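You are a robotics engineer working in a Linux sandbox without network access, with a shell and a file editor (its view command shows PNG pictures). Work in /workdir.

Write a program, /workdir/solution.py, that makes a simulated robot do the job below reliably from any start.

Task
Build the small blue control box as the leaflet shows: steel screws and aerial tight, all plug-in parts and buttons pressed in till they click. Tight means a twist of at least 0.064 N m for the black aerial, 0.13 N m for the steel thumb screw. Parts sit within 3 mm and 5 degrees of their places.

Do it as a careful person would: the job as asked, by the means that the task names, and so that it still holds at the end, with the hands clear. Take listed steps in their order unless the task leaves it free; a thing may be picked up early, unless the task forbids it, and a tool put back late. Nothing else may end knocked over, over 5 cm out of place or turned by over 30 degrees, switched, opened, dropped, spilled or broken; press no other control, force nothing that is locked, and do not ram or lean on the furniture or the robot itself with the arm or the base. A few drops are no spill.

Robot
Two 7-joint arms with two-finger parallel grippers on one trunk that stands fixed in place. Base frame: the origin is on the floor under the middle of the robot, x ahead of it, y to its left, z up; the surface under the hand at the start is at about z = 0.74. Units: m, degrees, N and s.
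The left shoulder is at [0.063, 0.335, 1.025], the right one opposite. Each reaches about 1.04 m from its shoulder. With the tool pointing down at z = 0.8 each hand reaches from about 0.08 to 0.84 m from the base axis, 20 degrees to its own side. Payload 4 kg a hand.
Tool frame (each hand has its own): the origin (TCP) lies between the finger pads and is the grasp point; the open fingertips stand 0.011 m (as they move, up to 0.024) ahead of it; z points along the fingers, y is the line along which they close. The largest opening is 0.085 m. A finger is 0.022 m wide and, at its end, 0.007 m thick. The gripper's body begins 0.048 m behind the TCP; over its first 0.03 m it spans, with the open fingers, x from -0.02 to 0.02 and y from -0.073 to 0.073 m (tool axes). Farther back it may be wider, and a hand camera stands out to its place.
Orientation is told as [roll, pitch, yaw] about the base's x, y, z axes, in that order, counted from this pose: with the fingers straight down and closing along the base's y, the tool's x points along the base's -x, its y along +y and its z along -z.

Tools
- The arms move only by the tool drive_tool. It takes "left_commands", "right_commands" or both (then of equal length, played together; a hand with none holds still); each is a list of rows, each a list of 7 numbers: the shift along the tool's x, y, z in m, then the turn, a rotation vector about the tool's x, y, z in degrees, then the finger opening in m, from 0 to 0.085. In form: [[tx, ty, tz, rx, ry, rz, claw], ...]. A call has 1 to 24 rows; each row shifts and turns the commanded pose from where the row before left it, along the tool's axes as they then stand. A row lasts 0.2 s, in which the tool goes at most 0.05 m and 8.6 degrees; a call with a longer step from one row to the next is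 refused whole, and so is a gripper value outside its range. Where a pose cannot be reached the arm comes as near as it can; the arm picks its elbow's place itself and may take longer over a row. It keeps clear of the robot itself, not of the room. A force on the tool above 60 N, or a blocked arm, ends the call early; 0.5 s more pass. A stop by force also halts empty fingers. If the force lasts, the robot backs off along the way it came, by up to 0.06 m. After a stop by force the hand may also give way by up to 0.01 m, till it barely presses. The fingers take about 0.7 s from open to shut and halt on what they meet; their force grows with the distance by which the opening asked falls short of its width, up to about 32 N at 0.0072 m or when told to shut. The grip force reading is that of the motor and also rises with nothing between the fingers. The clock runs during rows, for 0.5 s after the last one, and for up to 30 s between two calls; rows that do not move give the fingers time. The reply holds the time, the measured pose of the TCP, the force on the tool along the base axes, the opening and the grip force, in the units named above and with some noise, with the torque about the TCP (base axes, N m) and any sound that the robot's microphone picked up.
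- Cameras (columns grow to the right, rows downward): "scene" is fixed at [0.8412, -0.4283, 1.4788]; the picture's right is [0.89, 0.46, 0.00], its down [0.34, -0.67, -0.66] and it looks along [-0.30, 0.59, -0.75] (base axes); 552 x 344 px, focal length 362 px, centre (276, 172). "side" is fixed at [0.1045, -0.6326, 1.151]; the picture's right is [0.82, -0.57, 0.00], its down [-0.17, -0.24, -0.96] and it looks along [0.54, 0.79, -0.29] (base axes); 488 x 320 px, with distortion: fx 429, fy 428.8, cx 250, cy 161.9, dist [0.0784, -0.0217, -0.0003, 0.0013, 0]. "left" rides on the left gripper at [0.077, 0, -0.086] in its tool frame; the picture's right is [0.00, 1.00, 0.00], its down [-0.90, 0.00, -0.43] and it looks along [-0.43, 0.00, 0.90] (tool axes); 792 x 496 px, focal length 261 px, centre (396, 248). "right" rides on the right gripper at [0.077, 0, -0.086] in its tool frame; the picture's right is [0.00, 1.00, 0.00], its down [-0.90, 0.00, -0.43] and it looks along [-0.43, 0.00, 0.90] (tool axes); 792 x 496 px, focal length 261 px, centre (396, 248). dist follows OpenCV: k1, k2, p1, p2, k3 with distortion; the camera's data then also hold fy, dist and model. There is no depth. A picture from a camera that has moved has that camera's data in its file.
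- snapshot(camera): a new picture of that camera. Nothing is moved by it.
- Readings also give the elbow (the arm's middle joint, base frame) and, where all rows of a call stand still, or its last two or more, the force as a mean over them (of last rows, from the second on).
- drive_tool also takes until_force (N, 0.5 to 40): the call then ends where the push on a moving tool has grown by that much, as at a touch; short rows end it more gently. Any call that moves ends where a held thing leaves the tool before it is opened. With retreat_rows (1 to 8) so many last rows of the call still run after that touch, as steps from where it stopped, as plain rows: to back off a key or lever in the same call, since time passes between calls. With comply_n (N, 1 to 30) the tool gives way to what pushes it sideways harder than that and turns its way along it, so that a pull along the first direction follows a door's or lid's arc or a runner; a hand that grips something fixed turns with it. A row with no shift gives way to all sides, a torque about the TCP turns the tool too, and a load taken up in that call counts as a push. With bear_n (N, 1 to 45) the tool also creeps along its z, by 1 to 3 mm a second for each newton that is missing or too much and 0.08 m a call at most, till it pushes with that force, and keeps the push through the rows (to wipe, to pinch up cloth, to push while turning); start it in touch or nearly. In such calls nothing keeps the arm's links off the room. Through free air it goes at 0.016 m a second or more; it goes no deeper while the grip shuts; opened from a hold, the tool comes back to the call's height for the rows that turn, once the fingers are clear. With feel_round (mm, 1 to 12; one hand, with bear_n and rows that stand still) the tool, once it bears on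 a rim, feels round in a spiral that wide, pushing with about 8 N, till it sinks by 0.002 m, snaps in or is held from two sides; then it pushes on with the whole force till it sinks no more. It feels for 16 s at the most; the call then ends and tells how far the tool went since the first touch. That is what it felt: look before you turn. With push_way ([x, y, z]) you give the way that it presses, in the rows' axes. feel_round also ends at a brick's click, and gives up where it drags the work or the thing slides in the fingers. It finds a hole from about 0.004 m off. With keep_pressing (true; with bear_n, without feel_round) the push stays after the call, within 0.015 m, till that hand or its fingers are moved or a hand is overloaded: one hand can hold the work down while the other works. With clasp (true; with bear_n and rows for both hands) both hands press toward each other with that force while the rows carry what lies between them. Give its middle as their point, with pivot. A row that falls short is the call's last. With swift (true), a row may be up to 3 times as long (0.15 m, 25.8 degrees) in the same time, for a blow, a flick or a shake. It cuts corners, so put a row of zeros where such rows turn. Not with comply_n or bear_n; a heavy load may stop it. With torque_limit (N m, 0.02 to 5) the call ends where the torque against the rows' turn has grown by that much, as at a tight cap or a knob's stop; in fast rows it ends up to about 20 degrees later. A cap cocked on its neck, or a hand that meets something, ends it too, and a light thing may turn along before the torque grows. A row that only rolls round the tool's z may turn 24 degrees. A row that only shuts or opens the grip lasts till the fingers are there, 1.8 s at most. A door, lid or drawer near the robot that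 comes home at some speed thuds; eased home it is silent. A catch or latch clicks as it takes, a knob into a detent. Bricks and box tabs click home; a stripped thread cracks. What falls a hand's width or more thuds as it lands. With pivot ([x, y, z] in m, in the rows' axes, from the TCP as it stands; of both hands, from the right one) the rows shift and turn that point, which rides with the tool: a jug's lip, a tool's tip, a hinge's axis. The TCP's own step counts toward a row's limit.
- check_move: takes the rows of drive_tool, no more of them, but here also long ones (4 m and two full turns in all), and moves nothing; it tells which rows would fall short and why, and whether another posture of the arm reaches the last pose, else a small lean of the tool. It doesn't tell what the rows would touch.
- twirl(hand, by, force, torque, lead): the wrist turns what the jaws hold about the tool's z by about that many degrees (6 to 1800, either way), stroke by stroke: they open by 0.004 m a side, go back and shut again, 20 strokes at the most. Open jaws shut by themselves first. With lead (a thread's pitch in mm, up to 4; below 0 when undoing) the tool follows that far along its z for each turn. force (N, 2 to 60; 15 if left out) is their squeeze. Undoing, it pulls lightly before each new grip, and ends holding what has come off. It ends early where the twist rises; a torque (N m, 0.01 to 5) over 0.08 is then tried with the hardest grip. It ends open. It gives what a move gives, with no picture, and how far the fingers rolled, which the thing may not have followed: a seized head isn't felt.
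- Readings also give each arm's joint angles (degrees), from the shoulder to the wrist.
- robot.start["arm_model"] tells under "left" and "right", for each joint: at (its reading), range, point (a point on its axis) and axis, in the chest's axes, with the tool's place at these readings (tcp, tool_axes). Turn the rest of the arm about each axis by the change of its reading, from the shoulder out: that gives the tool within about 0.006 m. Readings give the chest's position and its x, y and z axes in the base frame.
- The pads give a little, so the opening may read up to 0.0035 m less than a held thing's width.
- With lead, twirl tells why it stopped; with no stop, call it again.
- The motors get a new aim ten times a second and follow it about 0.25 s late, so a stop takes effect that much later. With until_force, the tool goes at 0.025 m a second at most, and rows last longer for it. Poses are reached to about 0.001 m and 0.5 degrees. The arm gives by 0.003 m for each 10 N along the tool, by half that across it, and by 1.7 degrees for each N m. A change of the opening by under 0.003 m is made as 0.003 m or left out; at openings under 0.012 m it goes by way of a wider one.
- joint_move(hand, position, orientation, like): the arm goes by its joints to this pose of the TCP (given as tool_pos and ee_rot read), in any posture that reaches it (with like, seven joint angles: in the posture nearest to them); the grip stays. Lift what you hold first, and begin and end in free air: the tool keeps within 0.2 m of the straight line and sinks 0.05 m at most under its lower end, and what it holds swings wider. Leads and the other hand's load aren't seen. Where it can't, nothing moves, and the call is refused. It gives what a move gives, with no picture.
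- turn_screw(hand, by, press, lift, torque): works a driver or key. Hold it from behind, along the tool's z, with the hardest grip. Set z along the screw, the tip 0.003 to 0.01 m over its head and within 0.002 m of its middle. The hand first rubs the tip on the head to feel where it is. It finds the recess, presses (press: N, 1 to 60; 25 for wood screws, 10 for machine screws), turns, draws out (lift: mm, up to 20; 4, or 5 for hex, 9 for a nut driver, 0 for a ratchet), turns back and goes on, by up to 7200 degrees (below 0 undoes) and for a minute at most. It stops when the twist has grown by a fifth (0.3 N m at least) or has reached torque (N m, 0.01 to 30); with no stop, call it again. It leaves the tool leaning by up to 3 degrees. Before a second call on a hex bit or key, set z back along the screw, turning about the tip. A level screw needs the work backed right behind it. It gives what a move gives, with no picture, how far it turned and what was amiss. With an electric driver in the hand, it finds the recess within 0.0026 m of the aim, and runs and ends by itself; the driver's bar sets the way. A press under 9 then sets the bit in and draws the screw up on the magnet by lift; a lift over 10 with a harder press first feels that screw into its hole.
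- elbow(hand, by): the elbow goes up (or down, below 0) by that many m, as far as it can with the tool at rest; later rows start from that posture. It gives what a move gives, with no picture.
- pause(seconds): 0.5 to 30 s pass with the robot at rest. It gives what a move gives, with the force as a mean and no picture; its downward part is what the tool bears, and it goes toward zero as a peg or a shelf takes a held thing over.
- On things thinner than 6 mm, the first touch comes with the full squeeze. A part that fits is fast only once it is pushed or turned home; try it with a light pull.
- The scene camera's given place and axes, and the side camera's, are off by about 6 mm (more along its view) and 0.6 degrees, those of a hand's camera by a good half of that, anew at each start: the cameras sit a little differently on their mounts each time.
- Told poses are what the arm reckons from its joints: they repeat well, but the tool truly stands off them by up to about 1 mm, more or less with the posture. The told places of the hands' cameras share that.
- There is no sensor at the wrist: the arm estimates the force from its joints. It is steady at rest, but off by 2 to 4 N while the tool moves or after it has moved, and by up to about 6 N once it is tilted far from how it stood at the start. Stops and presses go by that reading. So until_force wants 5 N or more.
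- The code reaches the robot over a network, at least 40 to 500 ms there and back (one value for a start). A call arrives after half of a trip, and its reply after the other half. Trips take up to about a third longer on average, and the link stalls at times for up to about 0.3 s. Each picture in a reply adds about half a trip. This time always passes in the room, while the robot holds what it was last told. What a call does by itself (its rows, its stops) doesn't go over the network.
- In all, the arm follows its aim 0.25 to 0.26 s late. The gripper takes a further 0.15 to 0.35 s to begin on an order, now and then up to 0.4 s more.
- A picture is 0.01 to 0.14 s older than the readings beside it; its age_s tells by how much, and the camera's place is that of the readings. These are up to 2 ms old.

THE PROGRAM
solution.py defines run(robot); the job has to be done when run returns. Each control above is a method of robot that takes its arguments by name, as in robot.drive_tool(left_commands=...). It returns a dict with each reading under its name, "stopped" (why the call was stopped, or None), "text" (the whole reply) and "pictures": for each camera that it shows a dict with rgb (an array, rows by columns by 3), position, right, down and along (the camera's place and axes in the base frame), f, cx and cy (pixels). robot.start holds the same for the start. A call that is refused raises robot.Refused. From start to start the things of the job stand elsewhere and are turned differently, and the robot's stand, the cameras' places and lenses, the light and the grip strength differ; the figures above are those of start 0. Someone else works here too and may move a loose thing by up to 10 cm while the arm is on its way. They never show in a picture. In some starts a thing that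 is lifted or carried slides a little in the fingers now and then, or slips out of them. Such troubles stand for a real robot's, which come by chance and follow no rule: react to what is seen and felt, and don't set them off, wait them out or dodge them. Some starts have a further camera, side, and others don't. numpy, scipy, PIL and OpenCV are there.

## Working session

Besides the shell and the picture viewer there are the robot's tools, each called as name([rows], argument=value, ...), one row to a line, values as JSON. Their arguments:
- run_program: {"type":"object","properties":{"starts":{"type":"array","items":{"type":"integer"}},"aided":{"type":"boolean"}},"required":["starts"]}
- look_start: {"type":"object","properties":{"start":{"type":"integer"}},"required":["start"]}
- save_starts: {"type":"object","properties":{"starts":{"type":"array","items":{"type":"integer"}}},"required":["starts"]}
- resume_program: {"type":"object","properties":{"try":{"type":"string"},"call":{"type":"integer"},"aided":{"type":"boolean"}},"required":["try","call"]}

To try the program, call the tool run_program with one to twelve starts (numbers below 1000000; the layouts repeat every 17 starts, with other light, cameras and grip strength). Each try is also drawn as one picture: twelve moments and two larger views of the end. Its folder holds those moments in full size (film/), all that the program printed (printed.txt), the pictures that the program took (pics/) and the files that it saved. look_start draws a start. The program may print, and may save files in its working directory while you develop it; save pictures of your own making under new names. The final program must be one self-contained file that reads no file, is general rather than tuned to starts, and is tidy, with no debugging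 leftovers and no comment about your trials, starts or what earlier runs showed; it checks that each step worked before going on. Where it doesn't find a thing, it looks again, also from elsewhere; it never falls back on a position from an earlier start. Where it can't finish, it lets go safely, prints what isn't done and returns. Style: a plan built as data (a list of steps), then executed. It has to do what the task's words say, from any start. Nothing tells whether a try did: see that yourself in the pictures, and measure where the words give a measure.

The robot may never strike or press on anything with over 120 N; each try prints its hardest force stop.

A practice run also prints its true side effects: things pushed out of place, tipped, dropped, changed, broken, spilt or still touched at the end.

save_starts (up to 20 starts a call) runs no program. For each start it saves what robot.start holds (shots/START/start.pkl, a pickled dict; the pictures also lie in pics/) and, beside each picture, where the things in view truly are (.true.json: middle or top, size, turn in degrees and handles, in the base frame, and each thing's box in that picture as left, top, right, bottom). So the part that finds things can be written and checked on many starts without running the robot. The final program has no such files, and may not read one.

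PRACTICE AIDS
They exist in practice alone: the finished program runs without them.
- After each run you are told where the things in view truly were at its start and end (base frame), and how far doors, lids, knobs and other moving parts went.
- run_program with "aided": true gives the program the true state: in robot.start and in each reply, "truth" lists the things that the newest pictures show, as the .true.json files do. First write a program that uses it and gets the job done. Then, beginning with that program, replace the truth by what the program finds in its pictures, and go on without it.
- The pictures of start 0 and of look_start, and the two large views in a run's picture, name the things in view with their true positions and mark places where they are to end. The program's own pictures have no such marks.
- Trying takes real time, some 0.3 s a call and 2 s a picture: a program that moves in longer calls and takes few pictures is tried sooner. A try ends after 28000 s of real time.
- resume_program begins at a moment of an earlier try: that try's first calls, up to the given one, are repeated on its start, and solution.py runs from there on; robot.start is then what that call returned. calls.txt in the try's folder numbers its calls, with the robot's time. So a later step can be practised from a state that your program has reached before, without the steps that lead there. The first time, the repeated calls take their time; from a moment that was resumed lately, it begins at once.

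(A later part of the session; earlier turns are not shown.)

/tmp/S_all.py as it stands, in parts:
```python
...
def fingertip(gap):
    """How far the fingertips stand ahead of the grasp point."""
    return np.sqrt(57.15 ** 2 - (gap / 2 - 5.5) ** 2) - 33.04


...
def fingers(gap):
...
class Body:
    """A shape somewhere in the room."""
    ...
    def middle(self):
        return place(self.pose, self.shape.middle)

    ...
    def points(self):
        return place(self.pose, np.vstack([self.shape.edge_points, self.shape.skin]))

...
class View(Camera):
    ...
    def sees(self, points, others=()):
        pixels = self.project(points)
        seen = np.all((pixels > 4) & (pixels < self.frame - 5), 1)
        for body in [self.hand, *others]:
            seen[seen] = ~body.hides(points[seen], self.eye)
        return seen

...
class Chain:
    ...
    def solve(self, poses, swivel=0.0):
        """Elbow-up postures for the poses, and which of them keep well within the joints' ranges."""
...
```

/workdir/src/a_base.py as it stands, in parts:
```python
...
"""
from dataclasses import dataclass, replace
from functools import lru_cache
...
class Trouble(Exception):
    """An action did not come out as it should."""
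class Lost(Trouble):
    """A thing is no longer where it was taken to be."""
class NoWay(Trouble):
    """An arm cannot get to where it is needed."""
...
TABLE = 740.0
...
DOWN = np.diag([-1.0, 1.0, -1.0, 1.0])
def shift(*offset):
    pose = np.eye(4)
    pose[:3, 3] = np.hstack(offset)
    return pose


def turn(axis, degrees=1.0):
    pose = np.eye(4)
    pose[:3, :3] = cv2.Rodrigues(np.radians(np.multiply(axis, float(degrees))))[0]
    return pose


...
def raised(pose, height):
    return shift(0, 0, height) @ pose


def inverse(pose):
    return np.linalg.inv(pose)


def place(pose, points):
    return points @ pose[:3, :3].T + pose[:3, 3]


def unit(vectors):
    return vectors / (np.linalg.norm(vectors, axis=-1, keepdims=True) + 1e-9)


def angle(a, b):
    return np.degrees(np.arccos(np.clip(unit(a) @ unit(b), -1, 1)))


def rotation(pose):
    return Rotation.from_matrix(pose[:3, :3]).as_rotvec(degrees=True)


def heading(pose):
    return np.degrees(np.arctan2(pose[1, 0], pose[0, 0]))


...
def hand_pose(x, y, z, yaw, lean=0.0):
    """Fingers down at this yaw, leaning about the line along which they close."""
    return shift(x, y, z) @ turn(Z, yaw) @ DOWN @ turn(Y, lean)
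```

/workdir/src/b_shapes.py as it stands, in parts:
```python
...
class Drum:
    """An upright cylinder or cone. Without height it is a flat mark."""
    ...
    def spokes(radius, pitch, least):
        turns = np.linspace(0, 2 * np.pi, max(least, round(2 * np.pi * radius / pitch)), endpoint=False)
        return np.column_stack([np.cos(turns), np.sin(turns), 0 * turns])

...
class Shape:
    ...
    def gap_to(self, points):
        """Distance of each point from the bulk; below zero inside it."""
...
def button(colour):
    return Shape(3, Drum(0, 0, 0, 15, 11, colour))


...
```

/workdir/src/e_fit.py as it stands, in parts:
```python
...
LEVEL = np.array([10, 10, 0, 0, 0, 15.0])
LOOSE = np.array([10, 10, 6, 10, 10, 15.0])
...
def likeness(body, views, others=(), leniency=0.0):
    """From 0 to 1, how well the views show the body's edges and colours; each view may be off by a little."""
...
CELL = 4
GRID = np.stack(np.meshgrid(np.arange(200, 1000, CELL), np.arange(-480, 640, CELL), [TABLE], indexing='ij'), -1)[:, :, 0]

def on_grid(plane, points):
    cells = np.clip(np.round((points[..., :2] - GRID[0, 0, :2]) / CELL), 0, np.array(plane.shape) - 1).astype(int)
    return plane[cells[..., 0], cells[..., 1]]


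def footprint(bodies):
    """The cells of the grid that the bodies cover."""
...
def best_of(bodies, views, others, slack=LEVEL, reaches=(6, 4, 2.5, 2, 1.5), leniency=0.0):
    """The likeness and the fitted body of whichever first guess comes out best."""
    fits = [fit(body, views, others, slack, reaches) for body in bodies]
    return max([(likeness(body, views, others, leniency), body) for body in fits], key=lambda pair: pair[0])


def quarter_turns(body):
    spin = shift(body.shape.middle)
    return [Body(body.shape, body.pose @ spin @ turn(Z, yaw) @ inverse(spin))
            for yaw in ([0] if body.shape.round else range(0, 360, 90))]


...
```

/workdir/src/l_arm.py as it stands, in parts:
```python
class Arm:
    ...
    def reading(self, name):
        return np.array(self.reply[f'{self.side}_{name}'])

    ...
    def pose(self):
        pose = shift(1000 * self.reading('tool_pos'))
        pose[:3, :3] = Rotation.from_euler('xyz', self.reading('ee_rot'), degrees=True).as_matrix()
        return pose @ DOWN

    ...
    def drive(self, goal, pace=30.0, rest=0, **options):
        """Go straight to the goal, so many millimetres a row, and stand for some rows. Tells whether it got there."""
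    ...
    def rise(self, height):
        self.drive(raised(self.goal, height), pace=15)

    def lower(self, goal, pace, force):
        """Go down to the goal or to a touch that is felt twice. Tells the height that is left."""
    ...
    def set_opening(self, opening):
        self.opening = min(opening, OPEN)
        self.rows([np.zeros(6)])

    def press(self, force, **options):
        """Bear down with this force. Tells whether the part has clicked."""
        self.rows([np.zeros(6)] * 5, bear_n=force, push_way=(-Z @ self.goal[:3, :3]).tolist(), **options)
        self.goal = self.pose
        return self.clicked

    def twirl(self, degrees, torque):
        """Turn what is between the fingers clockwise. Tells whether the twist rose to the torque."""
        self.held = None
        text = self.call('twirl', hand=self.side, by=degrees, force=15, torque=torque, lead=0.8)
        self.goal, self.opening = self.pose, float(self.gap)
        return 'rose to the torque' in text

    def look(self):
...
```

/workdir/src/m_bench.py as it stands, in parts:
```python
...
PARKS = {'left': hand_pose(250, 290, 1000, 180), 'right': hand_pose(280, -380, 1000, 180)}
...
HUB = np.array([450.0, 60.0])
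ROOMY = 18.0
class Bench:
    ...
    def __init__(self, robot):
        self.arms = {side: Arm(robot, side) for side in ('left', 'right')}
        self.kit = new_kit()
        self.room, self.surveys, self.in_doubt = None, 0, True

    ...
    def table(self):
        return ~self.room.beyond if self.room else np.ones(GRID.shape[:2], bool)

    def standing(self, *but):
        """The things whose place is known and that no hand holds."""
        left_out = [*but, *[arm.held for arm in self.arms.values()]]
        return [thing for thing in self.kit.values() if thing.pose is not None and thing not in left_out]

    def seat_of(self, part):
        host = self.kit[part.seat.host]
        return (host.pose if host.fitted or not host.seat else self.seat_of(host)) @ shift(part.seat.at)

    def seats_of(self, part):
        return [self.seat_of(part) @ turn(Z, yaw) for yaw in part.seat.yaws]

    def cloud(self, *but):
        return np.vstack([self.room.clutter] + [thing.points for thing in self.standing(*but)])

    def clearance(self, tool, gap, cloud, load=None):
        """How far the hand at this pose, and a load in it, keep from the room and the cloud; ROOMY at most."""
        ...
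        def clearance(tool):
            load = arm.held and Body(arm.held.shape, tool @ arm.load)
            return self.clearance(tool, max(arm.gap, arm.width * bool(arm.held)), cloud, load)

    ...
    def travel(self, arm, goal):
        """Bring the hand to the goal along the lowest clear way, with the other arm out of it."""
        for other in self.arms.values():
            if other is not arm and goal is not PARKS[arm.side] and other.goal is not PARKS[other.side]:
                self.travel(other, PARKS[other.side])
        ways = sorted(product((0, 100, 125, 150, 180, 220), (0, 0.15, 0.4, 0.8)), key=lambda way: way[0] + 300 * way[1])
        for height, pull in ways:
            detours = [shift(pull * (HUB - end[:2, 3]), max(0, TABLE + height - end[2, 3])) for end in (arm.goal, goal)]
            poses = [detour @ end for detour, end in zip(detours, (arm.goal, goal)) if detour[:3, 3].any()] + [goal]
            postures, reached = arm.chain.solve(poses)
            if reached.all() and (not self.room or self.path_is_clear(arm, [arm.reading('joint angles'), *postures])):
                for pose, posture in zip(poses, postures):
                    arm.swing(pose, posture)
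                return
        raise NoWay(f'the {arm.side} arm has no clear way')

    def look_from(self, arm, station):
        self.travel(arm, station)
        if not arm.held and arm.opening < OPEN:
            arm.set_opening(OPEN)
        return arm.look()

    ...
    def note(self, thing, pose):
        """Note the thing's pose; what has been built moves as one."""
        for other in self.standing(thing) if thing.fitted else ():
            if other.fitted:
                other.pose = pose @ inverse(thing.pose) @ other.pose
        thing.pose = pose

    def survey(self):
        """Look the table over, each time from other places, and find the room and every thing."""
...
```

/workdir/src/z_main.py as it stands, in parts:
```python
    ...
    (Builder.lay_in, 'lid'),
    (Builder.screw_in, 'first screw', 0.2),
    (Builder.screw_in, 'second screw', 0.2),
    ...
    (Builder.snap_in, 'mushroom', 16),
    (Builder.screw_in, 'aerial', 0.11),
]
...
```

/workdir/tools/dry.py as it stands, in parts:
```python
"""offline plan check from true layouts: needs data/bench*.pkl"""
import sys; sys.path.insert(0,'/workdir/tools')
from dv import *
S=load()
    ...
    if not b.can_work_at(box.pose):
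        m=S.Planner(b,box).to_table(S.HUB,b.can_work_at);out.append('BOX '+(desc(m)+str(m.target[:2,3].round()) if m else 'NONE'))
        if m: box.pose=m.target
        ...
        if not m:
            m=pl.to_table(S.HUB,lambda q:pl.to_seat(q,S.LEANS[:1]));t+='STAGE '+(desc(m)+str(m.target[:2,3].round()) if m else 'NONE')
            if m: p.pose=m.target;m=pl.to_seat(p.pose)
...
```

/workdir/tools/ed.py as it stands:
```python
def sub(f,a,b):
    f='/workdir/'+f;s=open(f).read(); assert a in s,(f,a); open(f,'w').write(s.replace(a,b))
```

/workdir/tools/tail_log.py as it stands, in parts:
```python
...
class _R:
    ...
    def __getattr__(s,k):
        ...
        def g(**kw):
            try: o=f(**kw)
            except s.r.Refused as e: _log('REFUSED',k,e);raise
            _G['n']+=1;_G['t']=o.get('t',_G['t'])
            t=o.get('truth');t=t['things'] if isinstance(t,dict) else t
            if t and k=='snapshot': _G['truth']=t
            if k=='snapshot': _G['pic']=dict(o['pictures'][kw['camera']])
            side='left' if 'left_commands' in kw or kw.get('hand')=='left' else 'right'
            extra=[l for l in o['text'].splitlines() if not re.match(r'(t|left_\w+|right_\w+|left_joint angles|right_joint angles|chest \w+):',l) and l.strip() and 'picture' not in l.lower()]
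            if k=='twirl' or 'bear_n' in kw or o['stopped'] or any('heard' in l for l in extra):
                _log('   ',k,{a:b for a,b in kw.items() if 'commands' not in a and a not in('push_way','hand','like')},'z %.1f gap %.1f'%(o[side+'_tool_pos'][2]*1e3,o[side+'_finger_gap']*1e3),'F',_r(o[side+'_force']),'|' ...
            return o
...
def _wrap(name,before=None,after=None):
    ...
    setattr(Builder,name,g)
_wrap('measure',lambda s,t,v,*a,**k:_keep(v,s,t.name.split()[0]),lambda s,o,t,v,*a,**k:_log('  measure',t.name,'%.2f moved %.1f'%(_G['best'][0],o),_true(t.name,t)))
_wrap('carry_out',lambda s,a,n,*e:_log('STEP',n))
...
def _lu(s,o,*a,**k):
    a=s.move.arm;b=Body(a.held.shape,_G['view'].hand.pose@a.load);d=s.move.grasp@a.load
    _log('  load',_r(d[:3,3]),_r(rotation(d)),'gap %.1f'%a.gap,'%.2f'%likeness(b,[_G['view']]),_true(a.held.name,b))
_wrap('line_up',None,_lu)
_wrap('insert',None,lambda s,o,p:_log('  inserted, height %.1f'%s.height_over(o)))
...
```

```bash
cd /workdir && cat > src/g_parts.py <<'E'


# ---------------------------------------------------------------- the kit

def turns(axis, *angles):
    return tuple(turn(axis, degrees) for degrees in angles)


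ANY_YAW = turns(Z, *range(0, 360, 15))
AS_DRAWN, ALONG, ACROSS, ENDWISE = turns(Z, 0), turns(Z, 0, 180), turns(Z, 90, 270), turns(X, 90, 270)


@dataclass(eq=False)
class Grip:
    """The fingers close over this width round the centre, turned one of these ways, their tips past it by the depth."""
    centre: tuple
    depth: float
    width: float
    ways: tuple = ANY_YAW


@dataclass
class Seat:
    """A part's place on its host. Above it, the part stops at `rim` if it misses and at `meets` if it enters."""
    host: str
    at: tuple
    rim: float
    meets: float = 0.0
    ways: tuple = ANY_YAW


@dataclass(eq=False)
class Thing(Body):
    """A perch is another thing that it may stand on, and the height there. Toppled, it is tilted by `lies`."""
    name: str = ''
    grips: list = ()
    seat: Seat = None
    perch: tuple = ()
    lies: float = 0.0
    fitted: bool = False


def block_grips(shape, height, depth):
    length, width, tall = shape.high - shape.low
    return [Grip((0, 0, height), depth, width, ALONG), Grip((0, 0, height), depth, length, ACROSS),
            Grip(shape.middle, 4, tall, ENDWISE)]


def new_kit():
    """All things by name, the large ones first."""
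    kit = {
        'box': Thing(BOX, grips=[Grip((0, y, 36), 10, 3, ALONG) for y in (-53.5, 53.5)]
                     + [Grip((x, 0, 36), 10, 3, ACROSS) for x in (-78.5, 78.5)]),
        'lid': Thing(LID, grips=[Grip((-4, 18, 18), 6, 38)], seat=Seat('box', (0, 0, 38), 6, ways=AS_DRAWN)),
        'holder': Thing(HOLDER),
        'board': Thing(BOARD, grips=[Grip((-3, -2, 16), 3.5, 20, ALONG), Grip((-3, -2, 16), 3.5, 16, ACROSS)],
                       seat=Seat('box', (16, -4, 12), 7, ways=AS_DRAWN), perch=('rest', 12)),
        'rest': Thing(REST),
        'battery': Thing(BATTERY, grips=block_grips(BATTERY, 20, 7), seat=Seat('box', (-52, 6, 6), 7, 5.5, ALONG), lies=90),
        'relay': Thing(RELAY, grips=block_grips(RELAY, 20, 7), seat=Seat('board', (25, -8, 5), 6, 2, ALONG), lies=90),
        'mushroom': Thing(MUSHROOM, grips=[Grip((0, 0, 20), 6, 38), Grip((0, 0, 7), 3, 21)],
                          seat=Seat('lid', (-4, 18, 24), 7, 1), lies=70),
        'card': Thing(CARD, grips=[Grip((0, 0, 21), 7, 32, ACROSS), Grip((0, 0, 21), 7, 6, ALONG),
                                   Grip(CARD.middle, 1, 27, ENDWISE)],
                      seat=Seat('board', (-3, 25, 4), 7, 5, ALONG), perch=('holder', 6), lies=90),
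        'aerial': Thing(AERIAL, grips=[Grip((0, 0, 14), 6, 15)], seat=Seat('lid', (-60, 36, 13), 7, 3),
                        perch=('holder', 14), lies=90),
        'tile': Thing(TILE, grips=block_grips(TILE, 11, 4), seat=Seat('lid', (37, 16, 10), 5, 2, AS_DRAWN), lies=90),
    }
    for colour, (x, y) in STEMS.items():
        grips = [Grip((0, 0, 9), 5, 22), Grip((0, 0, 7.5), 5, 15, ENDWISE)]
        kit[colour + ' button'] = Thing(button(colour), grips=grips, seat=Seat('lid', (x, y, 14), 7, 1), lies=90)
    for name, (x, y) in zip(('first screw', 'second screw'), CORNERS):
        kit[name] = Thing(SCREW, grips=[Grip((0, 0, 20), 3, 18)], seat=Seat('lid', (x, y, 0), 10, 4.5), lies=63)
    return {name: replace(thing, name=name) for name, thing in kit.items()}
E
cat > src/n_plan.py <<'E'


# ---------------------------------------------------------------- choosing grips and places

HOVER = 60.0
SPARE = 10.0
STEEPEST = 58.0


@dataclass
class Move:
    """An arm holds a thing with its tool at the grasp, a pose in the thing's frame, and takes it to the target."""
    arm: Arm
    thing: Thing
    grip: Grip
    grasp: np.ndarray
    wrist: float
    cost: float
    target: np.ndarray = None

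    @property
    def opening(self):
        return self.grip.width + SPARE

    @property
    def hover(self):
        """A height from which the fingers are clear of the thing."""
        tips = place(self.thing.pose @ self.grasp, fingertip(self.grip.width) * Z)
        return max(HOVER, self.thing.points[:, 2].max() - tips[2] + 20)

    @property
    def plain(self):
        return self.grasp[2, 2] < -0.999


def grasps(thing, plain):
    """Grips, grasps and their costs. The plain ones come straight from above and use the middle of the pads."""
    leans, slides, shorts = ([0], [0], [0]) if plain else (range(-180, 180, 10), (-7, 0, 7), (0, 2.5, 5))
    for (rank, grip), lean in product(enumerate(thing.grips), leans):
        for way in grip.ways:
            hand = shift(grip.centre) @ way @ DOWN @ turn(Y, lean)
            for slide, short in product(slides, shorts):
                pads = shift(slide, 0, grip.depth - short - fingertip(grip.width))
                yield grip, hand @ pads, 2 * rank + 0.8 * short + abs(slide) / 7


def lying(thing, stance):
    """The thing turned to this stance and resting on the table, its middle over the origin."""
    body = Body(thing.shape, stance)
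    return shift(-body.middle[:2], TABLE - body.points[:, 2].min()) @ stance


class Planner:
    """Finds the ways to take hold of a thing and to put it somewhere."""

    def __init__(self, bench, thing):
        self.bench, self.thing = bench, thing
        self.cloud = bench.cloud(thing)
        self.known = {}

    def room_for(self, tool, gap):
        """The hand's clearance on its way down to this pose."""
        key = tool.round(3).tobytes(), gap
        if key not in self.known:
            least = ROOMY
            for height, opening in [(0, gap), (15, gap), (35, gap), (HOVER, OPEN)]:
                if least > 0:
                    least = min(least, self.bench.clearance(raised(tool, height), opening, self.cloud))
            self.known[key] = least
        return self.known[key]

    def rate(self, arm, tools, gaps, wrist):
        """The cost of working at each tool pose, infinite where it cannot be done, and the wrist's angle there."""
        costs, wrists = np.full((2, len(tools)), np.inf)
        tilts = angle(tools[:, :3, 2], -Z)
        chosen = np.flatnonzero((tilts < STEEPEST) & (np.abs(tools[:, 2, 1]) < 0.6))
        if len(chosen):
            postures, reached = arm.chain.solve(np.vstack([tools[chosen], raised(tools[chosen], HOVER + 20)]))
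            for k, posture, both in zip(chosen, postures, reached.reshape(2, -1).all(0)):
                room = self.room_for(tools[k], gaps[k]) if both else 0
                if room > 0.6:
                    wrists[k] = posture[6]
                    strain = abs(posture[6] - wrist) / 90 + abs(posture[6]) / 180 + 30 / posture[3]
                    costs[k] = 12 / room + strain + (tilts[k] / 20) ** 2 + 15 * abs(tools[k, 2, 1])
        return costs * self.bench.whim(len(costs)), wrists

    def picks(self, source, plain):
        """The moves that take hold of the thing at the source pose, the cheapest first."""
        own = Body(self.thing.shape, np.eye(4)).points
        options = [(grip, grasp, cost) for grip, grasp, cost in grasps(self.thing, plain)
                   if angle((source @ grasp)[:3, 2], -Z) < STEEPEST]
        tools = np.reshape([source @ grasp for _, grasp, _ in options], (-1, 4, 4))
        moves = []
        for arm in self.bench.arms.values():
            costs, wrists = self.rate(arm, tools, [grip.width + SPARE for grip, _, _ in options], 0)
            moves += [Move(arm, self.thing, grip, grasp, wrist, cost + extra)
                      for (grip, grasp, cost), extra, wrist in zip(options, costs, wrists)
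                      if extra < np.inf and (plain or Body(fingers(round(grip.width + SPARE)), grasp).gap_to(own).min() > 1)]
        return sorted(moves, key=lambda move: move.cost)

    def best(self, picks, targets):
        """The cheapest of the first few ways from one of the picks to one of the targets, or None."""
        moves = []
        for move in picks:
            costs, _ = self.rate(move.arm, np.array(targets) @ move.grasp, [move.opening] * len(targets), move.wrist)
            if costs.min() < np.inf:
                moves.append(replace(move, cost=move.cost + costs.min(), target=targets[costs.argmin()]))
            if len(moves) == 12:
                break
        return min(moves, key=lambda move: move.cost, default=None)

    def to_seat(self, source, plain=False):
        """The move from the source pose straight to the thing's seat, or None."""
        seats = self.bench.seats_of(self.thing)
        move = self.best(self.picks(source, True), seats)
        if plain or move and move.cost < 14:
            return move
        return self.best(self.picks(source, False), seats) or move

    def free_poses(self, stances, spare):
        """For each bare spot of the table, from the middle outward: the poses in which the thing has room there."""
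        taken = footprint(self.bench.standing(self.thing)) | ~self.bench.table
        taken[cells_of(self.bench.room.clutter)] = True
        elbow_room = CELL * ndimage.distance_transform_edt(np.pad(~taken, 1))[1:-1, 1:-1]
        spots = GRID[::6, ::6][elbow_room[::6, ::6] > spare]
        for spot in spots[np.argsort(np.linalg.norm(spots[:, :2] - HUB, axis=1))]:
            poses = [shift(spot[:2], 0) @ yaw @ lying(self.thing, stance) for yaw in ANY_YAW[::2] for stance in stances]
            yield [pose for pose in poses if on_grid(elbow_room, place(pose, self.thing.shape.edge_points)).min() > spare]

    def to_table(self, suits=lambda pose: True, stances=AS_DRAWN, spare=20):
        """A move that puts the thing on a free spot that suits, or None."""
        for plain in (True, False):
            picks = self.picks(self.thing.pose, plain)
            groups = filter(None, ([pose for pose in poses if suits(pose)] for poses in self.free_poses(stances, spare)))
            for targets in islice(groups, 0, 12 * bool(picks), 3):
                move = self.best(picks, targets)
                if move:
                    return move
        return None
E
cat > src/p_job.py <<'E'


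# ---------------------------------------------------------------- handling

SEEN = 0.35
GLARE = 0.5
WIDE = (9, 6, 4, 2.5, 2, 1.5)


class Builder(Bench):
    """Takes the parts and fits them, checking each action by sight, touch and sound."""

    def __init__(self, robot):
        super().__init__(robot)
        self.move = None

    @property
    def holding(self):
        return bool(self.move and self.move.arm.held)

    def measure(self, thing, view, load=None):
        """Fit the thing to a close view, in which it has to be about where it was taken to be."""
        slack = LEVEL if thing.pose[2, 2] > 0.999 else LOOSE * 0.2
        guesses = quarter_turns(thing) if thing.name == 'tile' else [thing]
        score, body = best_of(guesses, [view], self.standing(thing) + [load] * bool(load), slack, WIDE, GLARE)
        if score < SEEN:
            raise Lost(f'the {thing.name} is not where it was')
        self.note(thing, body.pose)

    def reach_for(self, move):
        """Measure the thing from above and bring the open fingers down round it."""
        arm, thing, hover = move.arm, move.thing, move.hover
        self.measure(thing, self.look_from(arm, raised(thing.pose @ move.grasp, hover)))
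        tool = thing.pose @ move.grasp
        if np.linalg.norm(rotation(inverse(arm.goal) @ tool)) > 20:
            raise Trouble(f'the {thing.name} is turned another way')
        arm.set_opening(move.opening)
        arm.drive(raised(tool, hover), rest=1)
        if arm.lower(tool, pace=5, force=8) > 2:
            raise Lost(f'the fingers met something beside the {thing.name}')
        arm.load, self.move = inverse(move.grasp), move

    def take(self, move):
        arm, thing, width = move.arm, move.thing, move.grip.width
        self.reach_for(move)
        arm.set_opening(0)
        if not width - min(4, width / 2) < arm.gap < width + 2.5:
            arm.set_opening(max(arm.gap, width) + SPARE)
            raise Lost(f'the fingers did not close on the {thing.name}')
        arm.held, arm.width = thing, width
        arm.rise(HOVER)

    def regard_load(self, view):
        """Measure the held thing in the fingers. It was taken a little off centre, or it has slid down since."""
        arm = self.move.arm
        before = Body(arm.held.shape, view.hand.pose @ arm.load)
        score, load = best_of([before], [view], [], np.array([1, 1, 0.2, 0, 0, 1]), leniency=GLARE)
        if score < 0.5 or np.linalg.norm(load.middle - before.middle) > 1.6:
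            guesses = [Body(before.shape, raised(before.pose, -drop)) for drop in (0, 3, 6, 10)]
            other, slid = best_of(guesses, [view], [], np.array([0.3, 0.3, 3, 1, 1, 1]), leniency=GLARE)
            load = slid if other > score - 0.05 else load
        arm.load = inverse(view.hand.pose) @ load.pose
        return load

    def let_go(self, pose):
        """Leave the thing between the fingers at this pose and draw back."""
        move = self.move
        move.arm.held, move.thing.pose = None, pose
        move.arm.set_opening(move.opening)
        move.arm.rise(move.hover)

    def put(self, target):
        """Set the held thing down on the table."""
        arm = self.move.arm
        self.regard_load(self.look_from(arm, raised(target @ self.move.grasp, HOVER)))
        tool = target @ inverse(arm.load)
        if (arm.lower(raised(tool, 8), pace=5, force=8) or arm.lower(raised(tool, -1.5), pace=1, force=6)) > 12:
            raise Lost('the spot on the table is not free')
        self.let_go(target)

    def set_aside(self):
        """Put down what is held, upright if that can be done."""
        move = replace(self.move, wrist=self.move.arm.reading('joint angles')[6])
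        planner = Planner(self, move.thing)
        for stances in (AS_DRAWN, toppled(move.thing)):
            for targets in islice(filter(None, planner.free_poses(stances, 25)), 40):
                way = planner.best([move], targets)
                if way:
                    return self.put(way.target)
        raise NoWay(f'there is no place to put the {move.thing.name} down')

    def fetch(self, part):
        """Take the part so that it can go to its seat; by way of the table if it has to be turned or handed on."""
        for _ in range(4):
            if part.pose is None:
                raise Lost(f'the {part.name} is not to be seen')
            planner = Planner(self, part)
            move = planner.to_seat(part.pose)
            if move:
                return self.take(move)
            move = (planner.to_table(lambda pose: planner.to_seat(pose, plain=True))
                    or planner.to_table(stances=toppled(part), spare=60))
            if not move:
                break
            self.take(move)
            self.put(move.target)
        raise NoWay(f'no hand can bring the {part.name} to its seat')

    def regard(self, host):
        """Measure the load, and its host if the load leaves enough of that in sight. Tells whether it does."""
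        view = self.move.arm.look()
        load = self.regard_load(view)
        in_sight = view.sees(host.points, [load]).mean() > 0.3
        if in_sight:
            self.measure(host, view, load)
        return in_sight

    def insert(self, part):
        """Bring the part into the mouth of its seat, and keep hold of it. Returns the seat."""
        self.fetch(part)
        arm, host, rim = self.move.arm, self.kit[part.seat.host], part.seat.rim
        way = inverse(self.seat_of(part)) @ self.move.target
        for back in (0, 60, 110) if part.name != 'lid' else (110, 60, 0):
            tool = raised(self.move.target @ self.move.grasp, HOVER)
            with suppress(NoWay):
                self.travel(arm, shift(-back * unit(tool[:3, 0] * (X + Y))) @ tool)
                if self.regard(host):
                    break
        for height, pace in [(HOVER, 20), (rim + 8, 8)]:
            arm.drive(raised(self.seat_of(part) @ way, height) @ inverse(arm.load), pace)
        self.regard(host)
        seat = self.seat_of(part) @ way
        arm.drive(raised(seat, rim + 4) @ inverse(arm.load), pace=4, rest=1)
        arm.clicked = False
        arm.lower(raised(seat, -1.5) @ inverse(arm.load), pace=1, force=6)
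        if self.height_over(seat) > (rim + part.seat.meets) / 2:
            arm.press(9, feel_round=3)
        return seat

    def height_over(self, seat):
        arm = self.move.arm
        return (arm.pose @ arm.load)[2, 3] - seat[2, 3]

    def confirm(self, part):
        """Look whether the part sits in its seat."""
        view = self.look_from(self.move.arm, self.move.arm.goal)
        part.fitted = True
        self.measure(part if part.name == 'lid' else self.kit[part.seat.host], view)
        score, body = best_of([part], [view], self.standing(part), np.array([0.5, 0.5, 3, 2, 2, 2]), leniency=GLARE)
        if score < SEEN or np.linalg.norm(body.middle - part.middle) > 2:
            part.fitted = False
            raise Lost(f'the {part.name} does not sit in its place')

    def can_work_at(self, pose):
        """Whether, with the box at this pose, an upright hand can reach each seat and turn freely over the threads."""
        move = pose @ inverse(self.kit['box'].pose)
        for part in self.kit.values():
            if part.seat:
                spot = (move @ self.seat_of(part))[:3, 3]
                tools = [hand_pose(*spot[:2], spot[2] + z, yaw) for z in (30, 120) for yaw in (180, 90)]
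                sweep = spot + (105 if part.shape in (SCREW, AERIAL) else 60) * Drum.spokes(1, 1, 16) + 105 * Z
                if self.room.gap_to(sweep).min() < 3 or not any(
                        arm.chain.solve(tools)[1].all() for arm in self.arms.values()):
                    return False
        return True

    # The steps of the plan.

    def set_out(self, box):
        if box.pose is None:
            raise Lost('the box is not to be seen')
        if not self.can_work_at(box.pose):
            move = Planner(self, box).to_table(self.can_work_at)
            if not move:
                raise NoWay('the box cannot be brought within reach')
            self.take(move)
            self.put(move.target)
            self.measure(box, self.look_from(move.arm, move.arm.goal))
        box.fitted = True

    def lay_in(self, part):
        self.let_go(self.insert(part))
        self.confirm(part)

    def snap_in(self, part, force):
        seat = self.insert(part)
        arm = self.move.arm
        home = arm.clicked or arm.press(force)
        self.let_go(seat)
        if not home:
            self.push_home(part)
        self.confirm(part)

    def push_home(self, part):
        """Press on the part's top with the tips of the shut fingers."""
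        arm = self.move.arm
        top = place(part.pose, part.shape.high * Z)
        tool = hand_pose(*top[:2], top[2] + fingertip(0), heading(arm.goal @ DOWN))
        self.travel(arm, raised(tool, 40))
        arm.set_opening(0)
        arm.drive(raised(tool, part.seat.rim + 3), pace=8)
        arm.lower(raised(tool, -1), pace=1, force=6)
        arm.press(36)
        arm.rise(40)

    def screw_in(self, part, tight, firm):
        seat = self.insert(part)
        if not self.move.plain:
            self.let_go(raised(seat, part.seat.meets))
            self.reach_for(Planner(self, part).picks(part.pose, True)[0])
        arm = self.move.arm
        height = (seat @ self.move.grasp)[2, 3] + 1.5

        def twirl(degrees, torque):
            if not arm.held:
                arm.drive(hand_pose(*arm.goal[:2, 3], height, heading(arm.goal @ DOWN)), pace=3)
            return arm.twirl(degrees, torque)

        done = any(twirl(850, 0.045) for _ in range(6)) and any(twirl(50, tight) for _ in range(3))
        if done:
            twirl(30, firm)
        self.let_go(seat)
        if not done:
            raise Trouble(f'the {part.name} did not come tight')
        self.confirm(part)

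    def back_off(self):
        """Lift any hand that is down among the things, and empty it."""
        for arm in self.arms.values():
            arm.rise(max(0, TABLE + 125 - arm.goal[2, 3]))
        if self.holding:
            self.set_aside()

    def carry_out(self, action, name, *efforts):
        """Try a step until it works. Tells whether it did."""
        for self.failures in range(6):
            try:
                if self.in_doubt:
                    self.back_off()
                    self.survey()
                action(self, self.kit[name], *efforts)
                return True
            except Trouble as trouble:
                print(f'{name}: {trouble}')
                self.in_doubt = True
        return False

    def withdraw(self):
        self.back_off()
        for side, arm in self.arms.items():
            self.travel(arm, PARKS[side])
E
python3 - <<'E'
import sys; sys.path.insert(0,'/workdir/tools')
from ed import sub
sub('src/a_base.py','from dataclasses','from contextlib import suppress\nfrom dataclasses')
sub('src/e_fit.py','''def on_grid(plane, points):
    cells = np.clip(np.round((points[..., :2] - GRID[0, 0, :2]) / CELL), 0, np.array(plane.shape) - 1).astype(int)
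    return plane[cells[..., 0], cells[..., 1]]''','''def cells_of(points):
    cells = np.clip(np.round((points[..., :2] - GRID[0, 0, :2]) / CELL), 0, np.array(GRID.shape[:2]) - 1).astype(int)
    return cells[..., 0], cells[..., 1]


def on_grid(plane, points):
    return plane[cells_of(points)]''')
sub('src/m_bench.py','[self.seat_of(part) @ turn(Z, yaw) for yaw in part.seat.yaws]','[self.seat_of(part) @ way for way in part.seat.ways]')
sub('src/m_bench.py','self.room, self.surveys, self.in_doubt = None, 0, True','self.room, self.surveys, self.failures, self.in_doubt = None, 0, 0, True')
sub('src/m_bench.py','''    def standing(self''','''    def whim(self, count):
        """Factors on the costs of the choices, so that what failed twice is not tried again the same way."""
        return 1 + max(0, self.failures - 1) * np.random.default_rng(self.failures).random(count)

    def standing(self''')
sub('src/m_bench.py','''        self.travel(arm, station)
        if not arm.held''','''        if station is not arm.goal:
            self.travel(arm, station)
        if not arm.held''')
sub('src/n_plan.py','''def lying(thing''','''def toppled(thing):
    return turns(X, thing.lies, -thing.lies) + turns(Y, thing.lies, -thing.lies)


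def lying(thing''')
sub('src/z_main.py',"screw', 0.2)","screw', 0.145, 0.19)")
sub('src/z_main.py',"'aerial', 0.11)","'aerial', 0.085, 0.11)")
sub('src/l_arm.py',"lead=0.8","lead=0.3")
sub('tools/dry.py',"to_table(S.HUB,b.can_work_at)","to_table(b.can_work_at)")
sub('tools/dry.py',"pl.to_table(S.HUB,lambda q:pl.to_seat(q,S.LEANS[:1]))","pl.to_table(lambda q:pl.to_seat(q,True))")
sub('tools/tail_log.py',"""_wrap('line_up',None,_lu)""","""_wrap('regard_load',None,_lu)""")
sub('tools/tail_log.py',"'%.2f moved %.1f'%(_G['best'][0],o)","'%.2f'%_G['best'][0]")
sub('tools/tail_log.py',"likeness(b,[_G['view']])","likeness(b,[_G['view']],[],.5)")
sub('tools/tail_log.py',"and 'picture' not in l.lower()]","and 'picture' not in l.lower() and 'mean force' not in l and 'joints allow' not in l]\n            extra=[re.sub(r'; the commanded pose.*| \\((left|right) hand\\)|the force on the tool changed by as much as was asked','',l) for l in extra]")
sub('tools/tail_log.py',"('push_way','hand','like')","('push_way','hand','like','position','orientation','lead','force')")
E
(python3 tools/dry.py 17 26 27 28 29 13 18 20 25& python3 tools/dry.py 31 32 33 19 21 22 23 24; wait)
```

```text
17 boar:l0c5 rela:r0c4 card:l0c5 batt:l0c8 lid:r0c4 firs:l0c6 seco:l0c3 tile:l0/10c9 gree:r0c4 whit:r0c5 blac:l0c4 mush:l0c3 aeri:l0c4 6s
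26 boar:r0/10c7 rela:l0c4 card:l0c5 batt:l0c8 lid:r0c5 firs:l0c4 seco:l0c4 tile:l0c6 gree:l0c7 whit:l0c4 blac:r0c4 mush:r0c3 aeri:l0c4 5s
27 boar:l0c7 rela:l0c5 card:l0c5 batt:l0c8 lid:r0c4 firs:l0c14 seco:l0c3 tile:l0c8 gree:l0c4 whit:l0c5 blac:l0c4 mush:r0c3 aeri:l0c4 5s
31 boar:l0c2 rela:l0c5 card:l0c6 batt:l0c10 lid:l0/20c7 firs:l0c4 seco:l0/10c4 tile:l0c7 gree:l0c4 whit:l0c4 blac:l0c4 mush:l0c3 aeri:l0c4 29s
28 boar:l0c5 rela:r0c4 card:l0c5 batt:STAGE NONENONE lid:r0c5 firs:l0c5 seco:l0c3 tile:r0c7 gree:r0c4 whit:l0c4 blac:l0/10c5 mush:l0c2 aeri:l0c4 14s
32 BOX l0c3[368.  48.] boar:l0c3 rela:l0c4 card:l0c5 batt:l0c9 lid:r0/10c5 firs:l0c3 seco:l0c7 tile:l0c6 gree:l0c3 whit:r0c4 blac:l0c4 mush:r0c2 aeri:l0/10c5 20s
29 boar:l1c8 rela:l0c4 card:l0c6 batt:l0c8 lid:r0c4 firs:l0c4 second screw missing tile:l0c5 gree:l0c4 whit:r0/10c5 blac:l0c4 mush:l0c3 aeri:l0/10c5 21s
33 boar:r0c4 rela:l0c4 card:l0c5 batt:l0c9 lid:r0c4 firs:l0/10c4 seco:r0c5 tile:l0c6 gree:l0c5 whit:l0c4 blac:r0c4 mush:r0c3 aeri:l0c4 13s
13 BOX l0c3[368. -48.] boar:l0c4 rela:r0c4 card:l0c5 batt:l0c7 lid:r0c5 firs:l0/10c5 seco:l0c4 tile:l0c5 gree:r0c4 whit:r0c4 blac:r0c3 mush:r0c2 aeri:l0c4 13s
18 boar:l0c4 rela:r0c5 card:l0c4 battery missing lid:r0c4 firs:l0c6 seco:l0/10c4 tile:l0c11 gree:l0c5 whit:r0c4 blac:r0c4 mush:l0c3 aeri:l0c4 14s
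19 boar:l0c4 rela:l0c5 card:l0c5 batt:l0/10c10 lid:l0/10c5 firs:l0c4 seco:l0c6 tile:l0c8 gree:l0c4 whit:l0/10c5 blac:r0/10c5 mush:l0c3 aeri:l0c4 26s
21 BOX l1c6[440.  72.] boar:l0c5 rela:l0c5 card:l0c7 batt:l0c8 lid:r0/20c10 firs:l0c3 seco:l0c3 tile:r0c7 gree:r0c4 whit:l0c4 blac:l0c4 mush:r0c2 aeri:l0/10c5 18s
22 BOX l0c4[368.  96.] boar:r0c3 rela:l0c4 card:l0c4 batt:l0c9 lid:r0c4 firs:l0c3 seco:l0c3 tile:l0/20c11 gree:l0c4 whit:l0c4 blac:r0c4 mush:r0/20c5 aeri:l0/10c5 16s
23 boar:l0c4 rela:l0c4 card:l0c4 batt:l0c8 lid:r0c6 firs:l0c3 seco:l0c3 tile:l0c7 gree:r0c4 whit:r0c4 blac:r0c4 mush:r0c3 aeri:l0c4 8s
20 BOX r1c6[ 416. -360.] boar:r0c3 rela:r0c5 card:l0/20c10 batt:r0/10c9 lid:r0c4 firs:l0/30c13 seco:r0c3 tile:r0c6 gree:r0c3 whit:r0c3 blac:r0/10c7 mush:r0c2 aeri:l0/20c7 56s
24 BOX l1c7[ 392. -168.] boar:l0c4 rela:l0c3 card:l0c6 batt:r0c9 lid:r0c6 firs:l0c3 seco:r0c3 tile:l0c5 gree:r0c4 whit:r0c4 blac:r0c3 mush:r0c2 aeri:l0c4 7s
25 BOX l0c4[416.  96.] boar:l1c9 rela:l0c4 card:l0c5 batt:l0c8 lid:r0c6 firs:r0c4 seco:l0c3 tile:r0c7 gree:r0c4 whit:r0c4 blac:r0c4 mush:r0c2 aeri:l0c4 8s
```

```bash
cd /workdir && ls && wc -l src/*.py && ls tools runs | head -120
```

```text
__pycache__
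data
lib.py
phys.py
pics
runs
shots
solution.py
src
start0
tools
view
   88 src/a_base.py
  184 src/b_shapes.py
   46 src/c_hand.py
  189 src/d_view.py
  129 src/e_fit.py
   37 src/f_room.py
   75 src/g_parts.py
   62 src/k_kin.py
  104 src/l_arm.py
  148 src/m_bench.py
  143 src/n_plan.py
  251 src/p_job.py
   29 src/z_main.py
 1485 total
runs:
002_start0
003_start0
004_start0
007_start0
008_start0
009_start0
010_start0
011_start0
012_start0
013_start0
014_start0
015_start0
016_start0
017_start1
017_start14
017_start16
017_start17
017_start2
017_start3
017_start5
017_start6
017_start7
017_start9
018_start17
019_start13
019_start18
019_start19
019_start20
019_start21
019_start22
019_start23
019_start24
019_start25
020_start24
021_start17
021_start19
021_start21
021_start26
021_start27
021_start28
021_start29
021_start31
021_start32
021_start33
022_start17
023_start17
023_start21
023_start26
023_start31
024_start17

tools:
D0.npy
ba.py
build.py
dev.py
dry.py
dv.py
e_fit_with_ba.py.txt
ed.py
fingers.py
fingersE.npy
fingersE2.npy
geo.py
inhand.py
kv.py
m1.py
m2.py
m3.py
miss.py
mont.py
ortho.py
stock.py
stock2.py
t.py
tab.py
tail_log.py
tail_survey.py
```

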